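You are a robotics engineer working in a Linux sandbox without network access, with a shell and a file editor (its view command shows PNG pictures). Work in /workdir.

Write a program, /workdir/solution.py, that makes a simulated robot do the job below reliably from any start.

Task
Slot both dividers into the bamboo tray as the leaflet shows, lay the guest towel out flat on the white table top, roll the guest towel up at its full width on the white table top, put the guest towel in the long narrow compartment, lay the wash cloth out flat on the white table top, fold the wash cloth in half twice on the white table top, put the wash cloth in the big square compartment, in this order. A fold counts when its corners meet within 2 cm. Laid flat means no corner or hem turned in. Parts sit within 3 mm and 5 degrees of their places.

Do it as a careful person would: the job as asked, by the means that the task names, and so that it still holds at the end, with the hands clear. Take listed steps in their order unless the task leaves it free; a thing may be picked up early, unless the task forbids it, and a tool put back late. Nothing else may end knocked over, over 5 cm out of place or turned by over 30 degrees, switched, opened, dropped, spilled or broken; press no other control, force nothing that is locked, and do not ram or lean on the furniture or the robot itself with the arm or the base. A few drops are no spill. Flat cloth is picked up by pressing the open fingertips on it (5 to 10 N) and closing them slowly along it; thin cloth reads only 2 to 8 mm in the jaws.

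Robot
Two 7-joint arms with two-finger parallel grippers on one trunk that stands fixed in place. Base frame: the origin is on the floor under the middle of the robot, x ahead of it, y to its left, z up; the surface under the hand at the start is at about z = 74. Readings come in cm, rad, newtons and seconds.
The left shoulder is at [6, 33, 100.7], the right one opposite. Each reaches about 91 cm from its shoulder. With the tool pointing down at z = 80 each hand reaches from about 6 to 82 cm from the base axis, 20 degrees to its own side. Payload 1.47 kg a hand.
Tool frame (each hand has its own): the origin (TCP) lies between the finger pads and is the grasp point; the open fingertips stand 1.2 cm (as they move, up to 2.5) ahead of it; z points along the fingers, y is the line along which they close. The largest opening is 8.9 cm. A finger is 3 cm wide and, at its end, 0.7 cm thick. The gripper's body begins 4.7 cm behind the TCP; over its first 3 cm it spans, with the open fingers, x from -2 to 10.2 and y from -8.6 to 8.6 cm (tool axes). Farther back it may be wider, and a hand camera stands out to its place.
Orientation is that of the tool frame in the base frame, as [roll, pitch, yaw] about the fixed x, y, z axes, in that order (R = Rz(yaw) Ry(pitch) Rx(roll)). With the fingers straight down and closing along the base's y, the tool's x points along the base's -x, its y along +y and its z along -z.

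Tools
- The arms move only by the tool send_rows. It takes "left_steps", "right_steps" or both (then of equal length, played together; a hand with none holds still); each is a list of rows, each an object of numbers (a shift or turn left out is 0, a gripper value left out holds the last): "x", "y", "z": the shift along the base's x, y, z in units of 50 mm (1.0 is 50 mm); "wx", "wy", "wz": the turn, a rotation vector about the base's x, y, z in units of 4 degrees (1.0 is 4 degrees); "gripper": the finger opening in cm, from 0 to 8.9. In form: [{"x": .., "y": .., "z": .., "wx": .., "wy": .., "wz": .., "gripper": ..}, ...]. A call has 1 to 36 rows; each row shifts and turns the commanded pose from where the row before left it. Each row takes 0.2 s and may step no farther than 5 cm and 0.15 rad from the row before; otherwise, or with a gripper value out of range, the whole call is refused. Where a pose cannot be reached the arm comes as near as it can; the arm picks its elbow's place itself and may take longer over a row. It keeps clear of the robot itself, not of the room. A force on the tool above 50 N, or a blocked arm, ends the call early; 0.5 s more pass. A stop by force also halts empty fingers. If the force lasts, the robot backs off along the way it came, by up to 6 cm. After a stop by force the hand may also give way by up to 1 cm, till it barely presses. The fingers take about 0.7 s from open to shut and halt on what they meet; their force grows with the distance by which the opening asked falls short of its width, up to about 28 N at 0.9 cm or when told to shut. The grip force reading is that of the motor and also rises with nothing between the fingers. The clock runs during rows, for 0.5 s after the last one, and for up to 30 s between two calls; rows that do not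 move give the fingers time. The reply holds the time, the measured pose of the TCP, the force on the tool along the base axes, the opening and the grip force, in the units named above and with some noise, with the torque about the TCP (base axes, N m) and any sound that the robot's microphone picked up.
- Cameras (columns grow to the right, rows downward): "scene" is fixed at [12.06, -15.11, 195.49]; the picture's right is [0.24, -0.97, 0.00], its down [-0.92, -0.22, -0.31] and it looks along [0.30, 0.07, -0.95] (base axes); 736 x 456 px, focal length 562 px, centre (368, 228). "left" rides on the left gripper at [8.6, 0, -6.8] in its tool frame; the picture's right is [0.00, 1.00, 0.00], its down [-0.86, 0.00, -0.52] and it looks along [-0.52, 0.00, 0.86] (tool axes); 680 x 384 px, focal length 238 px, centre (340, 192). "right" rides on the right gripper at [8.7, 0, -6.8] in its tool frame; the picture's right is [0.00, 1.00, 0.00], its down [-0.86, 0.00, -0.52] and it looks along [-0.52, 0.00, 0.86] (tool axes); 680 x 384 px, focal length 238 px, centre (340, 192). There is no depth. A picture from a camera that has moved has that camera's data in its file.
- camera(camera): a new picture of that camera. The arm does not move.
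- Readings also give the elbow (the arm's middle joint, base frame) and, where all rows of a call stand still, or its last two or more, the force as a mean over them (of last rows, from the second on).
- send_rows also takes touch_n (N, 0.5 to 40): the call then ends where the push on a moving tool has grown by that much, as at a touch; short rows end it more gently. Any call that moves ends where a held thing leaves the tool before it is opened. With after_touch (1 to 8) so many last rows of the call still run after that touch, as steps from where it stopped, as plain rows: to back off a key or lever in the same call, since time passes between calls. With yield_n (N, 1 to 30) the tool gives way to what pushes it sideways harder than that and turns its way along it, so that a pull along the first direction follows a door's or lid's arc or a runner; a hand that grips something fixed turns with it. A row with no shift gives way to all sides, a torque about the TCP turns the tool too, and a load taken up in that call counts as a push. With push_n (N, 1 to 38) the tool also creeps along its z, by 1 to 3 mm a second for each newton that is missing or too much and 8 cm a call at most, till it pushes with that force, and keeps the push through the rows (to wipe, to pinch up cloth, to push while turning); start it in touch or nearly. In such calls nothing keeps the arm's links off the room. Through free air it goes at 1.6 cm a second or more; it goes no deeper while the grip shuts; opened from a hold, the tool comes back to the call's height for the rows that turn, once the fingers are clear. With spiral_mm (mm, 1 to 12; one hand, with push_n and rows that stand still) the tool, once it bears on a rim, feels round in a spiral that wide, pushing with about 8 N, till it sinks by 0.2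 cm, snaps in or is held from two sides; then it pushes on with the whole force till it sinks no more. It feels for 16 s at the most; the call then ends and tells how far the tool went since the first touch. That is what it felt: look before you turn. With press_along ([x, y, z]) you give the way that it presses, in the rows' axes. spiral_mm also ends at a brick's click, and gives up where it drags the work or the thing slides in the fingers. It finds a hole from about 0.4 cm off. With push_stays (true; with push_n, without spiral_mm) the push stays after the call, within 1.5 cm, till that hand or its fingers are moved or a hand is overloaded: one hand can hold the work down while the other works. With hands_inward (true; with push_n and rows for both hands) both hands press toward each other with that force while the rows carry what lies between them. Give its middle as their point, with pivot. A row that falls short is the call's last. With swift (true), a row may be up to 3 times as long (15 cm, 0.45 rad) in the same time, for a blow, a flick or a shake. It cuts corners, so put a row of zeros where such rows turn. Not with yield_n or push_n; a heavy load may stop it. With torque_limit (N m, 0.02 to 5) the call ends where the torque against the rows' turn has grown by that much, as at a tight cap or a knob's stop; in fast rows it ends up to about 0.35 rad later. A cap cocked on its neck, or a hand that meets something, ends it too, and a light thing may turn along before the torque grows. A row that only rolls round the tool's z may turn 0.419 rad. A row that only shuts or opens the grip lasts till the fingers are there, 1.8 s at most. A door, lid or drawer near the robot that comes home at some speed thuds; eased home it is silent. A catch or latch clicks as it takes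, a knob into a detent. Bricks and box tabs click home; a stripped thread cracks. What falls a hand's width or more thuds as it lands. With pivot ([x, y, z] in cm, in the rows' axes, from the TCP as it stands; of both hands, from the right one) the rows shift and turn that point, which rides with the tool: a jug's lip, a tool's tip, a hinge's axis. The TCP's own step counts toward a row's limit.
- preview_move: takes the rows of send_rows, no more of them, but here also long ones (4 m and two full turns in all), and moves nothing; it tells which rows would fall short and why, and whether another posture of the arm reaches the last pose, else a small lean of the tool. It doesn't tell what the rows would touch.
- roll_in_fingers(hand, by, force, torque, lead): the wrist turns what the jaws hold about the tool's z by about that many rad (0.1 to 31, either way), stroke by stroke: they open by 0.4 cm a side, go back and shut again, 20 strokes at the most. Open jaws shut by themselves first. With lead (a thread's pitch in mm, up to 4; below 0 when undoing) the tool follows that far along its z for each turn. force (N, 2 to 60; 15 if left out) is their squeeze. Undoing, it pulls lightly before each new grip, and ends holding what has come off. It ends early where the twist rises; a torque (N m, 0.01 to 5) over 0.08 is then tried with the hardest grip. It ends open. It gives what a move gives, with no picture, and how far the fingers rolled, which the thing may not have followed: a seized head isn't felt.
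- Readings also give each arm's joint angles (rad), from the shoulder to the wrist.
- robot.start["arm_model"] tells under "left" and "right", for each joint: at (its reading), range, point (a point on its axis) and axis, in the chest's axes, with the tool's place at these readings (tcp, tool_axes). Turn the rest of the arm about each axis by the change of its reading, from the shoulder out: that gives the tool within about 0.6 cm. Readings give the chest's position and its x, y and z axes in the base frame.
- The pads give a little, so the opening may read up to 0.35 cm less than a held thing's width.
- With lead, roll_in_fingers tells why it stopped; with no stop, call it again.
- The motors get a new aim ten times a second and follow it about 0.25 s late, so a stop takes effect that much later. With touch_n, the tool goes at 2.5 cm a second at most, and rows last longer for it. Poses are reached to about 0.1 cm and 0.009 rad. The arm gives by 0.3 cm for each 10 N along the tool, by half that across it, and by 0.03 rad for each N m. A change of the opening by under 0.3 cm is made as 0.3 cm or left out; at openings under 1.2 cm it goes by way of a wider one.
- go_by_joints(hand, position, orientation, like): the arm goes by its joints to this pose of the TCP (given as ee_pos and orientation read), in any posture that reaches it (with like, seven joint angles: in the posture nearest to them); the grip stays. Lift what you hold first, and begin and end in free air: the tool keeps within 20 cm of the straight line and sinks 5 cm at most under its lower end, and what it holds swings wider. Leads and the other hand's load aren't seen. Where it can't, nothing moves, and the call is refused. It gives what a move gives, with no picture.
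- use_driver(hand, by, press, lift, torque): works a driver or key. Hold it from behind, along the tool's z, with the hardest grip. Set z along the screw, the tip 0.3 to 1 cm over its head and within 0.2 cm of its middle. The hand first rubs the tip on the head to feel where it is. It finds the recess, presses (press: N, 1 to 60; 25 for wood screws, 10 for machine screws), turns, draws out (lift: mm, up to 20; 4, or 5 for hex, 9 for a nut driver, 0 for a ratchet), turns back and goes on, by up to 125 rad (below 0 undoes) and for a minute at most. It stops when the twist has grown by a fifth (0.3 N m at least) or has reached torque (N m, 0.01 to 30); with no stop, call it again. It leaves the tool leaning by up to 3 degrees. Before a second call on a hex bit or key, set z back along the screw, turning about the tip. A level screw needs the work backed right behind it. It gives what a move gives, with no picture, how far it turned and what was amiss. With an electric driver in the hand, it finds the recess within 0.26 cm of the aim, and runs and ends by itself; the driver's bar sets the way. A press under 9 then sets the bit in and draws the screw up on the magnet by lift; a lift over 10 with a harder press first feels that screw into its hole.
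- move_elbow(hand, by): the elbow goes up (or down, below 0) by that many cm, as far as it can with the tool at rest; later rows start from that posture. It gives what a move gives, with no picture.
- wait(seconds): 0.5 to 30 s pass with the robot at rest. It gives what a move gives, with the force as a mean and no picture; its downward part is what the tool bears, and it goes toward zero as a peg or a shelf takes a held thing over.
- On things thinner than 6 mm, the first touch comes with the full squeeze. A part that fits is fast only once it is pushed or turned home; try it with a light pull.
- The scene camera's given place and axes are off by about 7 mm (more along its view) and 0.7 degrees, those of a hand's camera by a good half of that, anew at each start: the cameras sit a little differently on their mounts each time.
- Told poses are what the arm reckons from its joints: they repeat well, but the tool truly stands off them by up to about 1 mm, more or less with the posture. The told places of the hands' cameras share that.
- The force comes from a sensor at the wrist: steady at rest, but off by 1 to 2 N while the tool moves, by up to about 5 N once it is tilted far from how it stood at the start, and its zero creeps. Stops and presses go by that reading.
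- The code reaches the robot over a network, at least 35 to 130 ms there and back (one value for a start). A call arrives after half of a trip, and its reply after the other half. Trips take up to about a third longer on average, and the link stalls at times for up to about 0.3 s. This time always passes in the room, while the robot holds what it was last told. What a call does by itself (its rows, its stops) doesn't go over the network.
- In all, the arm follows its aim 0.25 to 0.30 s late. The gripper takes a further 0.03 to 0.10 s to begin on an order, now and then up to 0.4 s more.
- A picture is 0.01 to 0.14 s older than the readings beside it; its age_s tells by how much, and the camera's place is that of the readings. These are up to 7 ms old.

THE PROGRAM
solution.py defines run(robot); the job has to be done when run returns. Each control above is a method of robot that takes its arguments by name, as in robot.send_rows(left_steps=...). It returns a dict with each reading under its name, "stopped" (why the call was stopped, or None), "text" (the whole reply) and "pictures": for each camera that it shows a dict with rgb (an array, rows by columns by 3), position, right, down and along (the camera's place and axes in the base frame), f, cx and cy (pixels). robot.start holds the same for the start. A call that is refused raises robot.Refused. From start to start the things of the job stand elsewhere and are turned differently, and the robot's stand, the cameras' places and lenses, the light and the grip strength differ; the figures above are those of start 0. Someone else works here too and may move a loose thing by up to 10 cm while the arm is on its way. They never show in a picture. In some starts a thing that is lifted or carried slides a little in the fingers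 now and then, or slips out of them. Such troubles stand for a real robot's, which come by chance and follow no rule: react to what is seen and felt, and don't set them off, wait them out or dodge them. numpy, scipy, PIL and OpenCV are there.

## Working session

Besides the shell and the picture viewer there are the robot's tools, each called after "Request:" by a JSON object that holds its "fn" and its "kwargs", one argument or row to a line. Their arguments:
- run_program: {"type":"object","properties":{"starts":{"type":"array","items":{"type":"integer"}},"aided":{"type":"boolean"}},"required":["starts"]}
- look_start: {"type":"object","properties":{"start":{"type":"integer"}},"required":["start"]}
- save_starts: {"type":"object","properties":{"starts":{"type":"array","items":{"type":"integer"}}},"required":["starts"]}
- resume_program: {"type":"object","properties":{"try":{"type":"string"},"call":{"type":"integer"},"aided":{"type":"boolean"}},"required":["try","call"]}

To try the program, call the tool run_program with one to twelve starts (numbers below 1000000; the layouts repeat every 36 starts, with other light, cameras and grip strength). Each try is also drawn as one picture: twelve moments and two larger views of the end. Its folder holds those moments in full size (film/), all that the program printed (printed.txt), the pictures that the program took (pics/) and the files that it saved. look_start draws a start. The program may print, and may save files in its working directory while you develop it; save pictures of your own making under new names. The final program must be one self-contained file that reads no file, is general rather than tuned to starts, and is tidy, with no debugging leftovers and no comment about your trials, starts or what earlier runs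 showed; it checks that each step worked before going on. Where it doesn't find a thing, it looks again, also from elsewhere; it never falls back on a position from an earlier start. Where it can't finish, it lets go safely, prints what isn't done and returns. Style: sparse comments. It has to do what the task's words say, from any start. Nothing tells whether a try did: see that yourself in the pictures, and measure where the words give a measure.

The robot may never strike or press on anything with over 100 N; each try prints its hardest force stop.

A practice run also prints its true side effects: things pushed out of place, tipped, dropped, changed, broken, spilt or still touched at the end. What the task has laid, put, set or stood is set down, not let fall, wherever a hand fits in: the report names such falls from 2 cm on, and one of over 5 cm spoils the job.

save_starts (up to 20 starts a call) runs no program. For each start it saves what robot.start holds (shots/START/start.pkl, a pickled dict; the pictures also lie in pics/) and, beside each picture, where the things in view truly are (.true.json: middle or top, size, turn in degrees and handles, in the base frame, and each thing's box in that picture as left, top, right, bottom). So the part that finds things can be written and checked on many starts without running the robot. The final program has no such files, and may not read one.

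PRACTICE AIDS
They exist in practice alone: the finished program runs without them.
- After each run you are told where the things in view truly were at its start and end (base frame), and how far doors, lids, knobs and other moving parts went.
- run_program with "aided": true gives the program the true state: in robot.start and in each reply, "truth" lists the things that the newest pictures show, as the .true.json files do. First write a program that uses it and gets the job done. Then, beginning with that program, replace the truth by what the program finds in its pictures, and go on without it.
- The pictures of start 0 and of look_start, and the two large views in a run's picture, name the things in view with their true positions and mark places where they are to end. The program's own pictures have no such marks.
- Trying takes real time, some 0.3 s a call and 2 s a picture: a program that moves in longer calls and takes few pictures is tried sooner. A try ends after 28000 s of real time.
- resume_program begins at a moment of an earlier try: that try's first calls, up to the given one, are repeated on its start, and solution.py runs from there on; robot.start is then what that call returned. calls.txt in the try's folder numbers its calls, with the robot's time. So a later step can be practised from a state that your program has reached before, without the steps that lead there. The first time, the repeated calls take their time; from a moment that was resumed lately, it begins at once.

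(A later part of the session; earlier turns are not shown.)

```bash
cd /workdir; cat src/cloth.py
```

```text
from wood import *

# ---------------------------------------------------------------- cloth, as seen

LYING = TABLE + 0.35
AHEAD, LEFTWARD = vec(1, 0), vec(0, 1)


class Corner:
    def __init__(self, index, xy, sides, runs):
        self.index, self.xy, self.sides, self.runs = index, xy, sides, runs
        self.inward = unit(sides[0] + sides[1])
        self.angle = math.acos(np.clip(sides[0] @ sides[1], -1, 1))
        self.quality = math.exp(-((self.angle - 1.45) / 0.6) ** 2) * (0.4 + 0.06 * sum(min(r, 5) for r in runs))


class Track:
    """A line on the table: s runs along it and t to its left."""

    def __init__(self, origin, u, length=0.0, breadth=0.0):
        self.origin, self.u, self.v, self.length, self.breadth = origin, u, perp(u), length, breadth

    def point(self, s, t=0.0):
        return self.origin + self.u * s + self.v * t

    def local(self, xy):
        return (xy - self.origin) @ np.array([self.u, self.v]).T

    def s_at(self, x):
        return (x - self.origin[0]) / self.u[0]


class Shape:
    """The outline of a cloth on the table."""

    STEP = 0.25

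    def __init__(self, grid, mask):
        self.grid, self.mask = grid, mask
        self.area, self.middle = grid.area(mask), grid.xy[mask].mean(0)
        ring = max(cv2.findContours(mask.astype(np.uint8), cv2.RETR_EXTERNAL, cv2.CHAIN_APPROX_NONE)[0], key=len)[:, 0]
        ring = ndimage.gaussian_filter1d(grid.xy[ring[:, 1], ring[:, 0]], 1.5, axis=0, mode="wrap")
        ring = np.vstack([ring, ring[:1]])
        s = np.r_[0, np.cumsum(np.linalg.norm(np.diff(ring, axis=0), axis=1))]
        t = np.arange(0, s[-1], self.STEP)
        self.ring = np.stack([np.interp(t, s, ring[:, k]) for k in (0, 1)], 1)
        if cv2.contourArea(self.ring.astype(np.float32), True) < 0:
            self.ring = self.ring[::-1]
        self.corners = self.find_corners()

    @classmethod
    def of(cls, view, kind, z=LYING, grid=Grid((18, -90), (108, 85), 0.2)):
        mask = view.kinds(grid.points(z)) == kind
        pieces = grid.pieces(ndimage.binary_fill_holes(grid.opened(grid.closed(mask, 1.0), 0.6)), 30)
        return cls(grid, pieces[0]) if pieces else None

    def stretch(self, start, count):
        return self.ring[(start + np.sign(count) * np.arange(abs(count) + 1)) % len(self.ring)]

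    def find_corners(self):
        ahead, behind = (np.roll(self.ring, k, 0) - self.ring for k in (-12, 12))
        bend = (np.arctan2(behind[:, 1], behind[:, 0]) - np.arctan2(ahead[:, 1], ahead[:, 0])) % (2 * math.pi)
        corners = []
        for i in np.flatnonzero((bend < 2.3) & (bend == ndimage.minimum_filter1d(bend, 25, mode="wrap"))):
            sides, runs = [], []
            for way in (1, -1):
                line = self.stretch(i, way * 170)
                side = unit(line[14] - line[3])
                bent = [np.abs((line[3:k] - line[3]) @ perp(unit(line[k] - line[3]))).max() > 0.25 + 0.008 * k
                        for k in range(8, 170, 4)]
                sides.append(side)
                runs.append(1.0 + (bent + [True]).index(True))
            corners.append(Corner(i, self.ring[i], sides, runs))
        return corners

    def bulge(self, a, b):
        """How far the outline from corner a on to corner b strays from a straight line."""
        line = self.stretch(a.index, (b.index - a.index) % len(self.ring))
        return float(np.abs((line - a.xy) @ perp(unit(b.xy - a.xy))).max())

    def core(self):
        depth = ndimage.distance_transform_edt(self.mask)
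        return self.grid.xy[np.unravel_index(depth.argmax(), depth.shape)]

    def track(self, about):
        """The middle line of the rectangle that fits it best, running roughly along `about`."""
        yaw = self.grid.rectangle(self.mask)[3]
        axes = Track(self.middle, heading(angle(about) + wrap(yaw - angle(about), math.pi / 2)))
        low, high = np.percentile(axes.local(self.ring), (6, 94), axis=0)
        return Track(axes.point(low[0], (low[1] + high[1]) / 2), axes.u, *(high - low))

    def ends(self, track, t):
        """Where it begins and ends along the track at this side offset."""
        s, side = track.local(self.ring).T
        s = s[np.abs(side - t) < max(1.5, np.abs(side - t).min() + 0.3)]
        middle = (s.min() + s.max()) / 2
        return float(np.median(s[s <= middle])), float(np.median(s[s >= middle]))

    def top_face(self, view, z):
        """The largest part of it that no edge of a layer crosses."""
        light = cv2.GaussianBlur(sample(view.light, project(view.pic, self.grid.points(z))), (0, 0), 1)
        smooth = self.mask & (np.hypot(*np.gradient(light, self.grid.step)) < 0.13)
        pieces = self.grid.pieces(self.grid.opened(smooth, 2.0), 30)
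        return Shape(self.grid, ndimage.binary_fill_holes(pieces[0])) if pieces else None

    def gaps(self, track):
        """How far the outline stays from each corner of its rectangle."""
        return [np.linalg.norm(self.ring - track.point(s, t * track.breadth), axis=1).min()
                for s in (0, track.length) for t in (-0.5, 0.5)]


# ---------------------------------------------------------------- cloth, as handled

class Pinch:
    """Where the jaws close on a cloth, and the line along which they do."""

    def __init__(self, xy, across, corner=None, tilt=0.0):
        self.xy, self.across, self.corner, self.lean = xy, across, corner, across * tilt


Hold = collections.namedtuple("Hold", "score lean hem pinches yaws")


class Cloth:
    def __init__(self, bench, kind, size, name):
        self.b, self.kind, self.size, self.name = bench, kind, size, name
        self.place = self.view = self.line = None
        self.yaws, self.twist = {}, 2.6

    @property
    def home(self):
        return vec(self.b.front + 13, self.b.lane + 16)

    # -- looking

    def look(self):
        b = self.b
        for _ in range(4):
            if self.place is None:
                self.place = self.search()
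            if self.place[0] < b.front + 25 and self.place[1] < b.lane + 25:
                hand, other, yaw = "right", "left", 1.4
            else:
                hand, other, yaw = "left", "right", 0.0
            P = b.aimed(hand, self.place, yaw)
            b.travel({hand: P, other: b.rest_pose(other)}, 92)
            b.unwind(hand, P)
            b.unwind("left", b.pose("left"))
            self.view = b.look(hand, P)
            shape = Shape.of(self.view, self.kind)
            if shape and norm(shape.middle - self.place) < 8:
                self.place = shape.middle
                return shape
            self.place = shape.middle if shape else None
        raise Failed(f"the {self.name} was lost from sight")

    def search(self):
        for hand, other in (HANDS, HANDS[::-1]):
            self.b.rest(other)
            for view in self.b.overviews(hand):
                shape = Shape.of(view, self.kind)
                if shape:
                    return shape.middle
        raise Failed(f"the {self.name} was not found")

    # -- fingertips

    def tip(self, hand):
        p, R = self.b.tool(hand)
        return p + R[:, 2] * tip_reach(self.b.grip[hand])

    def reaching(self, hand, tip, yaw, lean=(0, 0), grip=0, way=None, most=1.5):
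        """The pose with the fingertips at `tip`, leaning along `way` as far as the reach demands."""
        b = self.b
        away = unit((tip - b.arms[hand].shoulder)[:2])
        way = away if way is None else way * np.sign(way @ away)
        poses = []
        for extra in np.arange(0, most, 0.03):
            tilt = np.asarray(lean) + way * extra
            poses.append(pose(tip - down(yaw, tilt)[:, 2] * tip_reach(grip), yaw, tilt, grip))
            if b.slack(hand, poses[-1]) > 1.2:
                break
        return max(poses, key=lambda P: b.slack(hand, P))

    def pinch_pose(self, hand, pinch, yaw, height=0.0, grip=6.0):
        return self.reaching(hand, at(pinch.xy, TABLE + height), yaw, pinch.lean, grip, perp(pinch.across), 0.9)

    def pinch(self, pinches, yaws, grip=6.0, hover=5.0, shift=(0, 0), push=6):
        """Down till the fingertips touch, and shut them along the cloth while the hand moves by `shift`."""
        b = self.b
        above = {h: self.pinch_pose(h, p, yaws[h], hover, grip) for h, p in pinches.items()}
        b.travel(above, 90)
        if any(norm(b.pose(h)[:3] - P[:3]) > 1.5 for h, P in above.items()):
            self.twist = max(self.twist - 0.4, 1.8)
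            return False
        for hand, pinch in pinches.items():
            b.move({hand: self.pinch_pose(hand, pinch, yaws[hand], -0.5, grip)}, touch_n=push / 2)
        if max(self.tip(h)[2] for h in pinches) > TABLE + hover - 1.5:
            return False
        closing = [{"gripper": float(g), "x": shift[0] / 30, "y": shift[1] / 30} for g in np.linspace(grip, 0, 7)[1:]]
        stop = b.send({h: [{"gripper": grip}] * 2 + closing + [{}] for h in pinches}, push_n=push)
        self.yaws = dict(yaws)
        return self.holding(*pinches) and "force" not in (stop or "") and max(map(b.width, pinches)) < grip - 1.5

    def holding(self, *hands):
        return all(self.b.width(h) > 0.12 for h in hands)

    def release(self, hands, opening=5.0):
        b = self.b
        b.go({h: b.letting_go(h, opening) for h in hands}, 14)

    def stroke(self, track, spots, stations, speed, sideways=True):
        """Take the fingertips through stations (s, height, lean, opening), each hand offset by its (s, t)."""
        way, most = (track.v, 0.5) if sideways else (None, 1.0)
        self.b.go({h: [self.reaching(h, at(track.point(s + ds, t), TABLE + z), self.yaws[h], track.u * lean, grip, way, most)
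                       for s, z, lean, grip in stations] for h, (ds, t) in spots.items()}, speed)

    def check_hold(self, *hands):
        if not self.holding(*hands):
            raise Slipped(self.name)

    def let_go(self, track, spots, s, z, lean, opening):
        """Open a little and draw the fingers out from under the layer they held."""
        out = -np.sign(lean)
        self.stroke(track, spots, [(s, z, lean, opening)] * 2 + [(s + 2.2 * out, z + 0.6, lean, opening)], 6)
        self.stroke(track, spots, [(s + 3.5 * out, z + 2, lean / 2, opening), (s + 3 * out, 8, 0, 3)], 12)

    def outward(self, track, spots):
        """Yaws that close the jaws along the track, with the cameras away from each other."""
        return {h: self.b.yaw(h, track.point(*spot), angle(track.v * spot[1]) if len(spots) > 1 else angle(track.v),
                              2 * math.pi / (3 - len(spots))) for h, spot in spots.items()}

    def scoop(self, shape, track, sides, bite, tilt):
        """One finger holds the cloth `bite` from its edge while the other sweeps the edge up against it."""
        edges = {h: shape.ends(track, t)[0] for h, t in sides.items()}
        room = min(track.point(edges[h], t)[0] for h, t in sides.items()) - self.b.near
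        grip = bite + (np.clip(room - 1.4, 0.6, 1.5) if track.u[0] > 0.7 else 1.5)
        spots = {h: (edges[h] + bite - grip / 2, t) for h, t in sides.items()}
        pinches = {h: Pinch(track.point(*spot), track.u, tilt=tilt) for h, spot in spots.items()}
        if not self.pinch(pinches, self.outward(track, spots), grip, shift=(track.u * grip / 2).tolist()):
            raise Slipped(self.name)
        return np.mean([s for s, _ in spots.values()]) + grip / 2

    def unhand(self, track, spots, s, z, lean, opening=4.0, way=((2.5, 1.5), (4, 5))):
        """Let a scooped edge fall forward: the upper finger opens, then the lower one slides out from under it."""
        def jaws(ds, dz, gap):
            return s + ds - gap / 2 * math.cos(lean), z + dz - gap / 2 * math.sin(lean), lean, gap

        rise = max(0.8 + lean * 2, 0)
        self.stroke(track, spots, [jaws(0, 0, 1.3), jaws(0, rise, opening), jaws(0, rise, opening)], 4)
        self.stroke(track, spots, [jaws(ds, dz, opening) for ds, dz in way] + [(s + 2, 9, 0, opening)], 8)

    def slide(self, shape, goal, swing=0.0):
        """Draw the heap across the table with the left hand, turning it by `swing`."""
        b = self.b
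        spot = shape.core()
        yaw = b.bearing("left", spot) + 0.2
        if self.pinch({"left": Pinch(spot, perp(heading(yaw)))}, {"left": yaw}):
            end = goal + (turn(UP * swing) @ at(spot - shape.middle, 0))[:2]
            b.go({"left": [self.reaching("left", at(spot + (end - spot) * t, TABLE + 1.5), yaw + swing * t)
                           for t in np.linspace(0, 1, 6)]}, 12)
            self.place = goal
        self.release(["left"])

    def shake_out(self, shape, layered):
        """Hang it from one hand, by its top layer or by a corner, and lay it out across the lane."""
        b = self.b
        b.rest("right")
        corner = max(shape.corners, key=lambda c: c.quality - 0.02 * norm(c.xy - self.home), default=None)
        if layered or not corner:
            pinch, grip, push = Pinch(shape.core(), perp(heading(shape.grid.rectangle(shape.mask)[3]))), 3.5, 3
        else:
            pinch, grip, push = Pinch(corner.xy + corner.inward * 2, corner.inward), 6.0, 6
        yaw = b.yaw("left", pinch.xy, angle(perp(pinch.across)), math.pi)
        if not self.pinch({"left": pinch}, {"left": yaw}, grip, 8, push=push):
            raise Slipped(self.name)
        height, end = 0.95 * norm(self.size), vec(b.front + 8, b.lane + 4)
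        way = [at(pinch.xy, 8), at(self.home, height * 0.6), at(end + LEFTWARD * 0.85 * height, height),
               at(end + LEFTWARD * 0.5 * height, 0.5 * height), at(end + LEFTWARD * 5, 4), at(end, 1.5)]
        b.go({"left": [self.reaching("left", p + UP * TABLE, yaw) for p in way]}, 14)
        self.release(["left"])
        self.place = end + LEFTWARD * 0.4 * height

    def retrieve(self, shape):
        """Lift the cloth out of the tray, or from beside it, and bring it to the lane."""
        b = self.b
        b.rest("left")
        view = b.look_down("right", shape.middle, 36)
        if not b.track_tray(view):
            b.refind_tray()
        shape = Shape.of(view, self.kind, TABLE + 2.5) or shape
        depth = ndimage.distance_transform_edt(shape.mask)[shape.mask] * shape.grid.step
        spots = shape.grid.xy[shape.mask]
        x, y = ((spots - b.tray.p[:2]) @ b.tray.R[:2, :2]).T
        walls = (np.abs(np.abs(x) - TRAY[0] / 2), np.abs(x - CROSS[0]), np.abs(np.abs(y) - TRAY[1] / 2) - 2,
                 np.where(x > CROSS[0], np.abs(y - CROSS[1]) - 2, 9))
        spot = spots[np.argmax(np.minimum(depth + 1, np.min(walls, 0)))]
        yaw = b.yaw("right", spot, b.tray.yaw, math.pi)
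        if self.pinch({"right": Pinch(spot, perp(heading(yaw)))}, {"right": yaw}, 5.0, 10):
            high = [at(spot, TABLE + 32), vec(b.front + 20, b.lane + 12, TABLE + 32)]
            b.go({"right": [b.within_reach("right", self.reaching("right", p, yaw)) for p in high]}, 14)
        self.set_down()

    def in_lane(self, kind):
        """Whether the last look showed any of that material in the lane."""
        b = self.b
        grid = Grid((b.front, b.lane), (b.front + 42, min(b.lane + 30, b.left - 24)), 0.5)
        return grid.area(self.view.kinds(grid.points(LYING)) == kind) > 12

    def park(self):
        """Out of the lane, lengthwise along the table's left edge."""
        b = self.b
        self.place = None
        for _ in range(4):
            shape = self.look()
            if shape.ring[:, 1].min() > min(b.lane + 33, b.left - 23) and shape.ring[:, 0].min() > b.near + 24:
                return
            _, length, breadth, yaw = shape.grid.rectangle(shape.mask)
            try:
                side = np.clip(b.lane + 33 + breadth, b.left - 1.5, b.left + 2.5) - breadth / 2
                self.slide(shape, vec(min(b.near + 50, 80), min(side, b.lane + 50)), wrap(-yaw, math.pi))
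            except (Slipped, Blocked):
                self.set_down()

    # -- laying flat

    def grips(self, shape, avoid):
        """Ways to take the cloth by two corners, the most promising first."""
        b, options = self.b, []
        for first, second in itertools.permutations(shape.corners, 2):
            span = norm(second.xy - first.xy)
            if not 13 < span < self.size[1] + 2.5:
                continue
            along, bulge = unit(second.xy - first.xy), shape.bulge(first, second)
            hem = (bulge < 0.8 and abs(span - self.size[0] + 0.4) < 1.4
                   and all(abs(c.angle - 1.62) < 0.22 for c in (first, second)))
            score = first.quality + second.quality + 0.01 * span + hem
            if bulge < 1.5 and span > 0.8 * self.size[0]:
                inward = perp(along)
                pinches = [Pinch(c.xy + inward * 1.5 + along * s * 2.0, inward, c) for c, s in ((first, 1), (second, -1))]
                score += 0.4 + 0.6 * (abs(span - self.size[0]) < 3)
            else:
                pinches = [Pinch(c.xy + c.inward * 2.0, c.inward, c) for c in (first, second)]
            score -= sum(0.35 * (norm(c.xy - xy) < 5) for c in (first, second) for xy in avoid)
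            score -= sum(self.crowded(p.xy, 4.5) for p in pinches)
            for order in (pinches, pinches[::-1]):
                swing = wrap(math.pi / 2 - angle(order[0].xy - order[1].xy))
                if abs(swing) > 1.65:
                    continue
                cost, yaws = self.stance(order, swing)
                pair = {h: Pinch(p.xy, perp(heading(yaws[h])), p.corner) for h, p in zip(HANDS, order)}
                poses = {h: self.pinch_pose(h, p, yaws[h], 5) for h, p in pair.items()}
                lean = max(norm(P[4:6]) + (b.slack(h, P) < 0.5) for h, P in poses.items())
                if cost < 3:
                    options.append(Hold(score - cost - 0.15 * abs(swing) - lean - 0.5 * (lean > 0.5), lean, hem, pair, yaws))
        return sorted(options, key=lambda o: -o.score)

    def stance(self, pinches, swing):
        """Yaws that close along the pinches' lines as nearly as the wrists and the other hand allow, and their cost."""
        b, choices = self.b, []
        for hand, pinch, other in zip(HANDS, pinches, pinches[::-1]):
            choices.append([])
            for side, skew in itertools.product((1, -1), (0, 0.35, -0.35, 0.7, -0.7)):
                yaw = b.yaw(hand, pinch.xy, angle(pinch.across) + side * math.pi / 2 + skew)
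                if max(abs(yaw - b.bearing(hand, pinch.xy)), abs(yaw + swing - b.bearing(hand, vec(50, 15)))) < self.twist:
                    choices[-1].append((0.6 * skew ** 2 + 0.05 * (1 + heading(yaw) @ unit(other.xy - pinch.xy)), yaw))
        for (cost, left), (more, right) in sorted(itertools.product(*choices), key=lambda c: c[0][0] + c[1][0]):
            if b.clearance([p.xy for p in pinches], (left, right)) > 0.5:
                return cost + more, {"left": left, "right": right}
        return math.inf, {h: 0.0 for h in HANDS}

    def foreign(self, xy):
        """Which of these places show something other than this cloth or the bare table."""
        return np.isin(self.view.kinds(np.insert(xy, 2, LYING, -1)), (*WOOD, GREEN + YELLOW - self.kind))

    def crowded(self, xy, radius):
        return self.foreign(xy + np.array([heading(a) * radius for a in np.arange(0, 6.2, 0.2)])).mean() > 0.1

    def take(self, pinches, yaws):
        if not self.pinch(pinches, yaws):
            return False
        self.line = math.pi / 2 + wrap(angle(self.tip("left") - self.tip("right")) - math.pi / 2)
        self.b.go({h: self.reaching(h, self.tip(h) + UP * 4, yaws[h]) for h in HANDS}, 10)
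        return self.holding(*HANDS)

    def span(self):
        return norm((self.tip("left") - self.tip("right"))[:2])

    def carry(self, stations, span=None, speed=16):
        """Move both held corners, side by side, so that the point between them passes these (x, y, height)."""
        state = vec(*(self.tip("left") + self.tip("right")) / 2, self.span(), self.line)
        paths = {h: [] for h in HANDS}
        for x, y, z in stations:
            goal = vec(x, y, TABLE + z, span or state[3], math.pi / 2)
            count = int(max(norm((goal - state)[:3]) / 6, abs(goal[4] - state[4]) / 0.25)) + 1
            for s in np.linspace(state, goal, count + 1)[1:]:
                for hand, side in zip(HANDS, (0.5, -0.5)):
                    tip = s[:3] + at(heading(s[4]), 0) * side * s[3]
                    paths[hand].append(self.reaching(hand, tip, self.yaws[hand] + s[4] - self.line))
            state = goal
        self.yaws = {h: yaw + math.pi / 2 - self.line for h, yaw in self.yaws.items()}
        self.line = math.pi / 2
        self.b.go(paths, speed)

    def pull_taut(self, most):
        b = self.b
        out = at(unit((self.tip("left") - self.tip("right"))[:2]), 0) * max(most - self.span(), 0.2) / 2
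        b.move({"left": moved(b.pose("left"), *out), "right": moved(b.pose("right"), *-out)}, 5, touch_n=3)
        self.check_hold(*HANDS)
        return self.span() - 0.4

    def lay(self, span, toward):
        """Let the hanging cloth touch down and draw it out along the lane."""
        b = self.b
        y = b.lane + max(span + 4, self.size[0]) / 2
        drop = min(self.size.prod() / (span + 4), self.size[1]) - 4
        start, end = (b.front + drop + 8, max(b.front + 3, b.near + 7.3)) if toward else (b.front - 6, b.front + drop + 2)
        self.carry([(start, y, drop + 1)], span)
        self.carry([(end + (6 if toward else -6), y, 4), (end, y, 1.0 if toward else 1.5)], span, 12)
        self.place = vec(b.front + drop / 2 + 2, y)

    def set_down(self):
        """Lower whatever is still held onto the lane, let go and draw back."""
        b = self.b
        for hand in sorted(HANDS, key=b.width):
            tip, yaw = self.tip(hand), b.pose(hand)[3]
            try:
                if b.grip[hand] < 5 and self.holding(hand) and tip[2] > TABLE + 6:
                    self.place = vec(b.front + 12, b.lane + 15)
                    end = at(self.place - vec(7, 0), TABLE + 1.5)
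                    over = at(self.place + vec(4, 0), tip[2])
                    b.go({hand: [self.reaching(hand, p, yaw, grip=b.grip[hand]) for p in (over, (over + end) / 2, end)]}, 12)
            except (Slipped, Blocked):
                pass
            b.withdraw(hand, max(b.width(hand) + 1, 5))

    def is_flat(self, shape):
        track = shape.track(AHEAD)
        scale = vec(track.breadth, track.length) / self.size
        return (shape.area > 0.96 * self.size.prod() and max(shape.gaps(track)) < 1.4
                and scale.min() > 0.968 * max(scale.max(), 1))

    def well_placed(self, shape):
        b, track = self.b, shape.track(AHEAD)
        return (abs(track.u[1]) < 0.22 and shape.ring[:, 0].min() > b.near + 1.8 and track.origin[0] < b.front + 10
                and abs(shape.middle[1] - b.lane - 15) < 6
                and self.foreign(shape.ring + (shape.ring - shape.middle) * 0.06).mean() < 0.01)

    def spread(self, hold, toward):
        """Lift the cloth by two corners, pull it taut and lay it down. Returns where the corners were let go."""
        home = self.home
        if not self.take(hold.pinches, hold.yaws):
            raise Slipped(self.name)
        if self.size[0] == self.size[1] and not hold.hem:
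            self.carry([(*home, 3)])
            self.place = home
            if self.pull_taut(self.size[1] + 2) > self.size[1]:
                self.carry([(*home, 1)])
                return self.drop()
        self.carry([(*home + vec(0, 3), self.size[1])])
        self.lay(self.pull_taut(norm(self.size) + 2), toward)
        return self.drop()

    def drop(self):
        places = [self.tip(h)[:2] for h in HANDS]
        self.release(HANDS)
        return places

    def flatten(self, other=None, layered=False):
        """Lay it down by one end and then by the other until it lies flat in the lane."""
        b = self.b
        toward, avoid, best, stale = False, [], 0, 0
        for _ in range(30):
            shape = self.look()
            b.widen_lane(self.view, 2.5)
            flat, share = self.is_flat(shape), shape.area / self.size.prod()
            if flat and self.well_placed(shape):
                return shape
            if other and self.in_lane(other.kind):
                other.park()
                shape = self.look()
            stale, best = (0, share) if share > best + 0.06 else (stale + 1, best)
            holds, avoid = self.grips(shape, [] if flat else avoid), []
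            if share > 0.9 and shape.track(AHEAD).breadth > self.size[0] + 6:
                holds = [hold for hold in holds if hold.hem]
            awkward = not holds or holds[0].lean > 0.5
            try:
                if shape.middle[1] < b.lane - 4:
                    self.retrieve(shape)
                elif awkward and norm(shape.middle - self.home) > 6:
                    self.slide(shape, self.home)
                elif awkward or layered and share < 0.6 or stale > (2 if share < 0.6 else 6):
                    by_top, layered, best = layered or stale > 2 and share < 0.3, False, 0
                    self.shake_out(shape, by_top)
                else:
                    toward, layered = holds[0].hem and (flat or not toward), False
                    avoid = self.spread(holds[0], toward)
            except (Slipped, Blocked):
                self.set_down()
        raise Failed(f"the {self.name} does not lie flat")

    # -- putting away

    def over_tray(self, hover):
        """With the cloth in the right hand, go to `hover()` and see where the tray is now."""
        b = self.b
        for _ in range(3):
            b.go({"right": b.within_reach("right", hover())}, 16)
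            b.send({"right": [{}]})
            self.check_hold("right")
            if b.track_tray(b.see("right")):
                return
            b.refind_tray()
        raise Failed("the tray was lost from sight")

    def in_tray(self, middle, size, height):
        """The cloth's extent along the tray's axes if it lies within that compartment."""
        b = self.b
        self.place = b.tray.point(middle)[:2]
        self.view = b.look_down("right", self.place, 32)
        b.track_tray(self.view)
        shape = Shape.of(self.view, self.kind, FLOOR + height)
        if shape:
            local = (shape.ring - b.tray.point(middle)[:2]) @ b.tray.R[:2, :2]
            if np.all(np.abs(local) < size / 2 + 0.7):
                return np.ptp(np.percentile(local, (4, 96), axis=0), axis=0)
        return None

    def run(self, other=None):
        for attempt in range(6):
            shape = self.flatten(other, attempt > 0)
            try:
                shape = self.shape_up(shape)
                if shape and self.stow(shape):
                    return
            except (Slipped, Blocked):
                self.set_down()
        raise Failed(f"the {self.name} is not in its compartment as it should be")
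```

```bash
cd /workdir; cat src/towel.py; cat src/bench.py
```

```text
from cloth import *

# ---------------------------------------------------------------- the guest towel

SPREAD = {"left": 8.0, "right": -8.0}
ABREAST = {h: (0, t) for h, t in SPREAD.items()}
NARROW = vec(-10.05, 0, 0), vec(9.5, 33.0)


class Towel(Cloth):
    FIRST, RADIUS = 10.3, 4.8

    def __init__(self, bench):
        super().__init__(bench, GREEN, vec(27.6, 39.6), "guest towel")

    def nearest(self, track, margin, least):
        """The s along the track that keeps `margin` from the table's edge and is at least at x = `least`."""
        return track.s_at(max(self.b.near + margin + 14 * abs(track.u[1]), least))

    def turn_hem(self, shape):
        """The first turn: the near hem over onto the towel."""
        track = shape.track(AHEAD)
        begin = self.scoop(shape, track, SPREAD, 3.0, 0.1)
        s = min(self.nearest(track, 2.5, 37), begin - 1)
        k = self.FIRST / 10.3
        end = (s + 10.3 * k, 1.7, -0.6)
        self.stroke(track, ABREAST, [(begin, 0.8, 0, 0), (s + 1, 0.8, 0, 0)], 10)
        self.stroke(track, ABREAST, [(s + 1 + 2.1 * k, 1 + 1.5 * k, 0, 0), (s + 5.8 * k, 1.2 + 2.4 * k, -0.3, 0), (s + 8.5 * k, 1.4 + 1.8 * k, -0.6, 0), (*end, 0)], 8)
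        self.let_go(track, ABREAST, *end, 1.5)
        self.place = track.point(s + 22)

    def flip(self, shape, track):
        """Take the fold and bring it over the hem, which makes the core of the roll."""
        lean, thick, opening, radius = 0.44, 0.8, 4.0, self.RADIUS
        raised = Shape.of(self.view, self.kind, TABLE + 0.95)
        spots = {h: (raised.ends(track, t)[0], t) for h, t in SPREAD.items()}

        def jaws(s, z, gap, grip):
            return s + gap / 2 * math.cos(lean), z + gap / 2 * math.sin(lean), lean, grip

        self.hover(track, spots, 0.2, opening)
        stations = [jaws(s, z, opening, opening) for s, z in ((-1.5, 5), (-1, 0.4), (-0.1, 0.4))]
        for grip in np.linspace(opening, 0, 9)[1:]:
            gap = max(grip, thick)
            stations.append(jaws((opening - gap) * 0.3 - 0.1, 0.4, gap, grip))
        self.stroke(track, spots, stations + stations[-1:] * 2, 15)
        self.check_hold(*HANDS)
        pivot = min(self.nearest(track, 2.5, np.clip(40 - self.b.lane / 2, 34, 38)), 3)
        end = (pivot + radius + 0.5, 1.6, -0.6)
        self.stroke(track, ABREAST, [(pivot - 0.9, 1.5, 0.17, 0), (pivot - 0.9, 0.6 + 0.7 * radius, 0.1, 0), (pivot, 0.8 + radius, -0.26, 0),
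                                     (pivot + 0.7 * radius, 1 + 0.7 * radius, -0.5, 0), (*end, 0)], 8)
        self.let_go(track, ABREAST, *end, thick + 0.6)
        self.place = track.point(pivot + track.length / 2 - 3)

    def hover(self, track, spots, lean, opening):
        self.yaws = self.outward(track, spots)
        self.b.travel({h: self.reaching(h, at(track.point(*spot), TABLE + 9), self.yaws[h], track.u * lean, opening)
                       for h, spot in spots.items()}, 88)

    def wrap_tail(self, shape, width, height):
        """Bring the tail from the far side over the roll."""
        back, bite, r = shape.track(-AHEAD), 3.2, height / 2 + 0.3
        sides = {"left": -10.5, "right": 10.5}
        begin = self.scoop(shape, back, sides, bite, 0.08)
        far = back.length - width + r
        free, arc = far - begin + 0.4, []
        for a in np.linspace(0.35, math.pi, 9):
            s, z = vec(far, r) - vec(math.sin(a), math.cos(a)) * r + vec(-math.cos(a), 0.8 * math.sin(a)) * max(free - r * a, 0)
            arc.append(vec(s, z + 0.6, -0.3 * (a / math.pi) ** 2, 0))
        beyond = arc[-1][0] - back.length
        arc.append(vec(arc[-1][0] - np.clip(0.25 * (beyond - 3), 0, 1), max(arc[-1][1] - 0.6 * max(beyond - 3, 0), 1.6), -0.3, 0))
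        shift = min(self.nearest(back, 4.5, 38) - arc[-1][0], 0)
        stations = [(begin, 1.2, 0, 0), (begin + shift, 1.2, 0, 0)] + [p + vec(shift, 0, 0, 0) for p in arc]
        spots = {h: (0, t) for h, t in sides.items()}
        self.stroke(back, spots, stations, 10, sideways=False)
        self.check_hold(*HANDS)
        self.unhand(back, spots, *stations[-1][:3], 3.5)
        self.place = back.point(back.length + shift + max(beyond + bite, 0) / 2 - width / 2)

    def tuck_tail(self, track, width, grip, hanging):
        """Lift the roll and set it down on the tail, which then trails on the far side again."""
        raised = Shape.of(self.view, self.kind, TABLE + 1.8)
        spots = {h: (raised.ends(track, t)[1] - width / 2, t) for h, t in SPREAD.items()}
        middle = np.mean([s for s, _ in spots.values()])
        tail, opening, end = max(middle - width / 2, 0), min(width + 2, OPEN), self.nearest(track, 6.5, 42)
        lean, height = np.clip(0.2 * (4.0 - tail), -0.4, 0.3), max(tail, hanging) + 6
        self.hover(track, spots, 0, opening)
        self.stroke(track, spots, [(0, 0.8, 0, g) for g in (*np.linspace(opening, grip, 6), grip, grip)], 12)
        self.stroke(track, ABREAST, [(middle, 3, 0, grip), (end + height + 1, height, 0.3, grip), (end + 5, 2.2, 0.4, grip),
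                                     (end + 1, 1.7, max(lean, 0), grip), (end, 1.4, lean, grip)], 10)
        self.stroke(track, ABREAST, [(end, 1.4, lean, grip + 1.5), (end, 1.5, 0.7 * lean, width), (end, 1.5, 0.7 * lean, width),
                                     (end - 2.5 * lean, 8, 0, width)], 8)
        self.place = track.point(end + max(tail - 5, 0) / 2)

    def progress(self, least, most):
        """Its outline and its track, if it is still square and as long as expected."""
        shape = self.look()
        track = shape.track(AHEAD)
        if (abs(track.breadth - self.size[0] - 0.7) > 2.2 or not least < track.length < most or abs(track.u[1]) > 0.4
                or shape.area < 0.78 * track.length * track.breadth):
            raise Slipped(self.name)
        return shape, track

    def shape_up(self, shape):
        """Roll it up: make a core, then wind the rest round it half a turn at a time."""
        self.turn_hem(shape)
        shape, track = self.progress(28, 37)
        self.flip(shape, track)
        shape, track = self.progress(22, track.length - 2.5)
        for width, height, grip in ((5.5, 2.4, 1.8), (5.8, 3.6, 2.2), (6.5, 4.2, 2.4)):
            hanging = track.length - 11
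            self.wrap_tail(shape, width, height)
            shape, track = self.progress(5, track.length - 1.5)
            self.tuck_tail(track, width + 0.5, grip, hanging)
            shape, track = self.progress(5, track.length + 3.5)
            if track.length < 11.5:
                return Shape.of(self.view, self.kind, TABLE + 2.3)
        return None

    def stow(self, shape):
        """Carry the roll by its middle and lower it slantwise, so that the tail's end is swept under it."""
        b, track = self.b, shape.track(AHEAD)
        middle = track.point(min(track.length / 2, 3.8))
        yaw = b.yaw("right", middle, angle(track.v), math.pi)

        def around(z, grip):
            return self.reaching("right", at(middle, TABLE + z), yaw, grip=grip, way=track.v)

        def over(s, z, grip=2.8):
            goal = b.tray.point(NARROW[0])[:2]
            turned = b.yaw("right", goal, b.tray.yaw + math.pi / 2, math.pi)
            u = heading(angle(track.u) + turned - yaw)
            return self.reaching("right", at(goal + u * s, FLOOR + z), turned, grip=grip, way=perp(u))

        b.travel({"right": around(7, OPEN)}, 90)
        if b.move({"right": around(0.6, OPEN)}, touch_n=5):
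            raise Blocked("the roll is not where it was seen")
        b.go({"right": [around(0.5, grip) for grip in (7.5, 6, 4.5, 2.8, 2.8)]}, 10)
        b.go({"right": b.within_reach("right", moved(b.pose("right"), dz=18))}, 10)
        self.over_tray(lambda: over(3, 18))
        b.go({"right": [over(3, 18), over(3, 7.5)]}, 10)
        b.move({"right": [over(1.8, 4.6), over(-0.8, 1.6), over(0, 0.8)]}, touch_n=8)
        P = b.pose("right")
        b.go({"right": [moved(P, grip=4.2), moved(P, grip=5.5), moved(P, grip=5.5), moved(P, dz=10, grip=5.5)]}, 8)
        extent = self.in_tray(*NARROW, 3.0)
        return extent is not None and extent[1] > 24
from sight import *

# ---------------------------------------------------------------- looking and travelling

EYE = vec(8.65, 0, -6.8)
GAZE = 0.54  # the lean at which a hand's camera looks straight down
REST = {"left": vec(28, 60, 106), "right": vec(28, -62, 106)}


def eye_pose(eye, yaw, tilt=0.0, grip=OPEN):
    """The pose that has the camera at `eye`, looking down and `tilt` toward `yaw`."""
    lean = heading(yaw) * (GAZE + tilt)
    return pose(eye - down(yaw, lean) @ EYE, yaw, lean, grip)


def frame(P):
    return P[:3], down(P[3], P[4:6])


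def backed(P, by, grip=None):
    return moved(P, *(frame(P)[1][:, 2] * -by), grip=grip)


class Bench(Rig):
    """The arms with their cameras, and what is known of the table."""

    def __init__(self, robot):
        super().__init__(robot)
        self.white, self.mount = {}, {h: np.zeros(6) for h in HANDS}
        self.tray = self.near = self.left = self.front = self.lane = None

    def laden(self, hand):
        return self.width(hand) > 0.12 and self.grip[hand] < max(2.9, self.width(hand) - 0.12)

    def slack(self, hand, P):
        return self.arms[hand].slack(*frame(P))

    def wrist(self, hand, P):
        return P[:3] - frame(P)[1][:, 2] * self.arms[hand].along

    def twist(self, hand, P):
        return abs(P[3] - self.bearing(hand, P))

    def yaw(self, hand, p, a, period=2 * math.pi):
        """The heading `a`, give or take whole periods, that turns the wrist least."""
        middle = self.bearing(hand, p)
        return middle + wrap(a - middle, period)

    def clearance(self, places, yaws):
        """The gap between two upright hands at these places, and between their wrists and forearms."""
        grippers, arms = [], []
        for hand, xy, yaw in zip(HANDS, places, yaws):
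            ahead, back = heading(yaw), unit(self.arms[hand].shoulder[:2] - xy)
            grippers.append([xy + ahead * x + perp(ahead) * y for x, y in ((0, -5.5), (0, 0), (0, 5.5), (8, -2.5), (8, 2.5))])
            arms.append([xy + back * x for x in (0, 7.6, 15, 22)])
        return min(distance.cdist(*grippers).min() - 7.0, distance.cdist(*arms).min() - 12.5)

    def within_reach(self, hand, P, margin=1.5):
        P = P.copy()
        while self.slack(hand, P) < margin:
            P[:2] += unit(self.arms[hand].shoulder[:2] - P[:2]) * 0.5
        while self.wrist(hand, P)[0] < 15 and norm(self.wrist(hand, P) - self.arms[hand].shoulder) < 26:
            P[0] += 0.5
        return P

    def settle(self, paths):
        for _ in range(2):
            if any(norm(self.pose(h)[:3] - P[:3]) + 16 * norm(self.pose(h)[3:6] - P[3:6]) > 0.06
                   for h, P in paths.items()):
                self.go(paths, 8)

    def travel(self, goals, height=90, speed=24):
        """Up to `height` if lower, across, and down to the goals."""
        paths = {}
        for hand, goal in goals.items():
            here = self.pose(hand)
            paths[hand] = [self.within_reach(hand, moved(P, dz=max(height - P[2], 0)), 0.3) for P in (here, goal)] + [goal]
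        self.go(paths, speed)

    def unwind(self, hand, P):
        """Go to the high pose P by the joints if the elbow has wandered from above the arm's line."""
        q = self.now[hand + "_joint angles"]
        side = -1 if hand == "left" else 1
        bearing = angle(P[:2] - self.arms[hand].shoulder[:2])
        if abs(q[2]) < 0.8 and abs(q[0] - side * bearing) < 1.1 and abs(q[4]) < 1.5:
            return
        here = self.pose(hand)
        self.go({hand: self.within_reach(hand, moved(here, dz=max(103 - here[2], 0)))})
        try:
            self.take(self.robot.go_by_joints(
                hand=hand, position=P[:3].tolist(), orientation=Rotation.from_matrix(frame(P)[1]).as_euler("xyz").tolist(),
                like=[side * bearing, 0.0, 0.0, 1.8, 0.0, 1.5, float(side * (bearing - P[3]))]))
        except self.robot.Refused:
            pass

    def rest_pose(self, hand):
        return pose(REST[hand], self.bearing(hand, REST[hand]))

    def rest(self, *hands):
        goals = {h: self.rest_pose(h) for h in hands if norm(self.pose(h)[:3] - REST[h]) > 1}
        if goals:
            self.travel(goals, 96)

    def letting_go(self, hand, opening):
        """The way to open the jaws and draw them back."""
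        P = self.pose(hand)
        clear = backed(P, 7, opening)
        clear[4] = min(clear[4], max(clear[0] - 45, 0) / 30)
        return [moved(P, grip=g) for g in (max(opening / 2, P[6]), opening, opening)] + [self.within_reach(hand, clear, 0.3)]

    def withdraw(self, hand, opening):
        """Let go and go to rest, with the elbow raised if the arm is in its own way."""
        for _ in range(3):
            try:
                if self.pose(hand)[2] < 96 or self.laden(hand):
                    self.go({hand: self.letting_go(hand, min(opening, OPEN))}, 12)
                return self.rest(hand)
            except Slipped:
                pass
            except Blocked:
                self.take(self.robot.move_elbow(hand=hand, by=10))
        raise Failed(f"the {hand} arm is stuck")

    def put_down(self, hand):
        """Set down whatever the hand still holds where it is, and take the hand clear."""
        try:
            if self.laden(hand):
                self.move({hand: moved(self.pose(hand), dz=TABLE + 2 - self.pose(hand)[2])}, touch_n=4)
        except Slipped:
            pass
        self.withdraw(hand, self.width(hand) + 2.5)

    def finish(self):
        for hand in HANDS:
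            try:
                self.put_down(hand)
            except (Failed, self.robot.Refused):
                print(f"The {hand} hand could not be taken clear.")

    def see(self, hand):
        pic = self.picture(hand)
        if hand not in self.white:
            self.white[hand] = white_of(pic)
        return View(pic, self.white[hand], self.mount[hand])

    def look(self, hand, P, height=92):
        P = moved(P, grip=self.grip[hand]) if self.laden(hand) else P
        self.travel({hand: self.within_reach(hand, P)}, height)
        self.send({hand: [{}]})
        return self.see(hand)

    def look_down(self, hand, xy, height=34, yaw=None):
        """A view from nearly straight above `xy`, clear of the fingers."""
        yaw = self.bearing(hand, xy) if yaw is None else yaw
        return self.look(hand, eye_pose(at(xy - heading(yaw) * 0.2 * height, TABLE + height), yaw))

    def aimed(self, hand, xy, yaw, height=46):
        """A pose whose camera has all round `xy` in sight, from as nearly above it as the arm reaches."""
        eye = at(xy - heading(yaw) * 6, TABLE + height)
        while True:
            P = eye_pose(eye, yaw, math.atan2((xy - eye[:2]) @ heading(yaw) - 8, height))
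            if self.slack(hand, P) > 1.5:
                return self.within_reach(hand, P)
            eye[:2] += unit(self.arms[hand].shoulder[:2] - eye[:2])

    def overviews(self, hand):
        """Wide views of the table, one after another, for as long as they are wanted."""
        side = 1 if hand == "left" else -1
        for x, y, tilt in ((42, 30, 0.2), (34, 45, 0.2), (55, 10, 0.2), (40, 20, -0.1)):
            P = eye_pose(vec(x, side * y, 125), 0, tilt)
            self.unwind(hand, P)
            yield self.look(hand, P, 104)

    def survey(self):
        self.travel({h: eye_pose(vec(42, y, 125), 0, 0.2) for h, y in zip(HANDS, (30, -30))}, 108)
        for view in self.overviews("left"):
            self.near, self.left = table_edges(view)
            if self.near and self.left:
                break
        else:
            raise Failed("the table's edges were not found")
        self.find_tray()
        self.rest("left")
        self.calibrate()

    def find_tray(self):
        for view in self.overviews("right"):
            self.tray = find_tray(view)
            if self.tray:
                return view
        raise Failed("the tray was not found")

    def calibrate(self):
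        """Find how each camera sits on its hand, and the tray's exact place, from views all round the tray."""
        for _ in range(3):
            middle, bearing = self.tray.p[:2], self.bearing("right", self.tray.p)
            views = [self.look("right", pose(at(middle + heading(bearing + a) * 5.5, z), bearing + a))
                     for a, z in ((-2.1, 106), (-0.3, 93), (2.1, 104))]
            views.append(self.look_down("right", middle, 42))
            tray, share, mount = fit(self.tray, views, WOOD, SLIDING, (16, 8, 4, 2, 2), np.zeros(6))
            tray = right_way_tray(tray, views)
            if tray and share > 0.75:
                self.tray, self.mount["right"] = tray, mount
                return
            self.find_tray()
        raise Failed("the tray could not be measured")

    def track_tray(self, view):
        """Bring the tray's place up to date. False if the view does not show it clearly."""
        tray, share, _ = fit(self.tray, [view], WOOD, SLIDING + vec(0, 0, 0.1, 0.003, 0.003, 0), (10, 5, 2))
        if share > 0.84:
            self.tray = Box.standing(TRAY, tray.p, tray.yaw)
        return share > 0.84

    def refind_tray(self):
        """Look for the tray afresh, wherever it has been moved to."""
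        old, view = self.tray, self.look_down("right", self.tray.p[:2], 48)
        self.tray = find_tray(view)
        if not self.tray:
            view = self.find_tray()
        self.tray = self.tray if abs(wrap(self.tray.yaw - old.yaw)) < math.pi / 2 else self.tray.reversed()
        self.track_tray(view)

    def find_lane(self):
        """The free strip of the table that both hands reach best: its near end and its right side."""
        self.rest("right")
        self.front, self.lane = max(self.near + 3.5, 37), -13.0
        self.widen_lane(next(self.overviews("left")), 0)

    def widen_lane(self, view, least):
        """Keep the lane clear of the rack and the tray, if they stand in it by more than `least`."""
        kinds = view.kinds(WHOLE.points(TABLE + 1))
        cloth = ndimage.binary_dilation(WHOLE.opened(kinds >= GREEN, 1.5), WHOLE.disc(4))
        x, y = WHOLE.xy[..., 0], WHOLE.xy[..., 1]
        wood = np.isin(kinds, WOOD) & ~cloth & (x > self.near) & (x < self.front + 48) & (y < self.left - 40)
        wood = np.any(WHOLE.pieces(wood, 4) + [wood & False], 0)
        lane = np.max((y + np.where(x < self.front + 20, 6.0, 3.5))[wood], initial=self.lane)
        if lane > self.lane + least:
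            self.lane = lane
```

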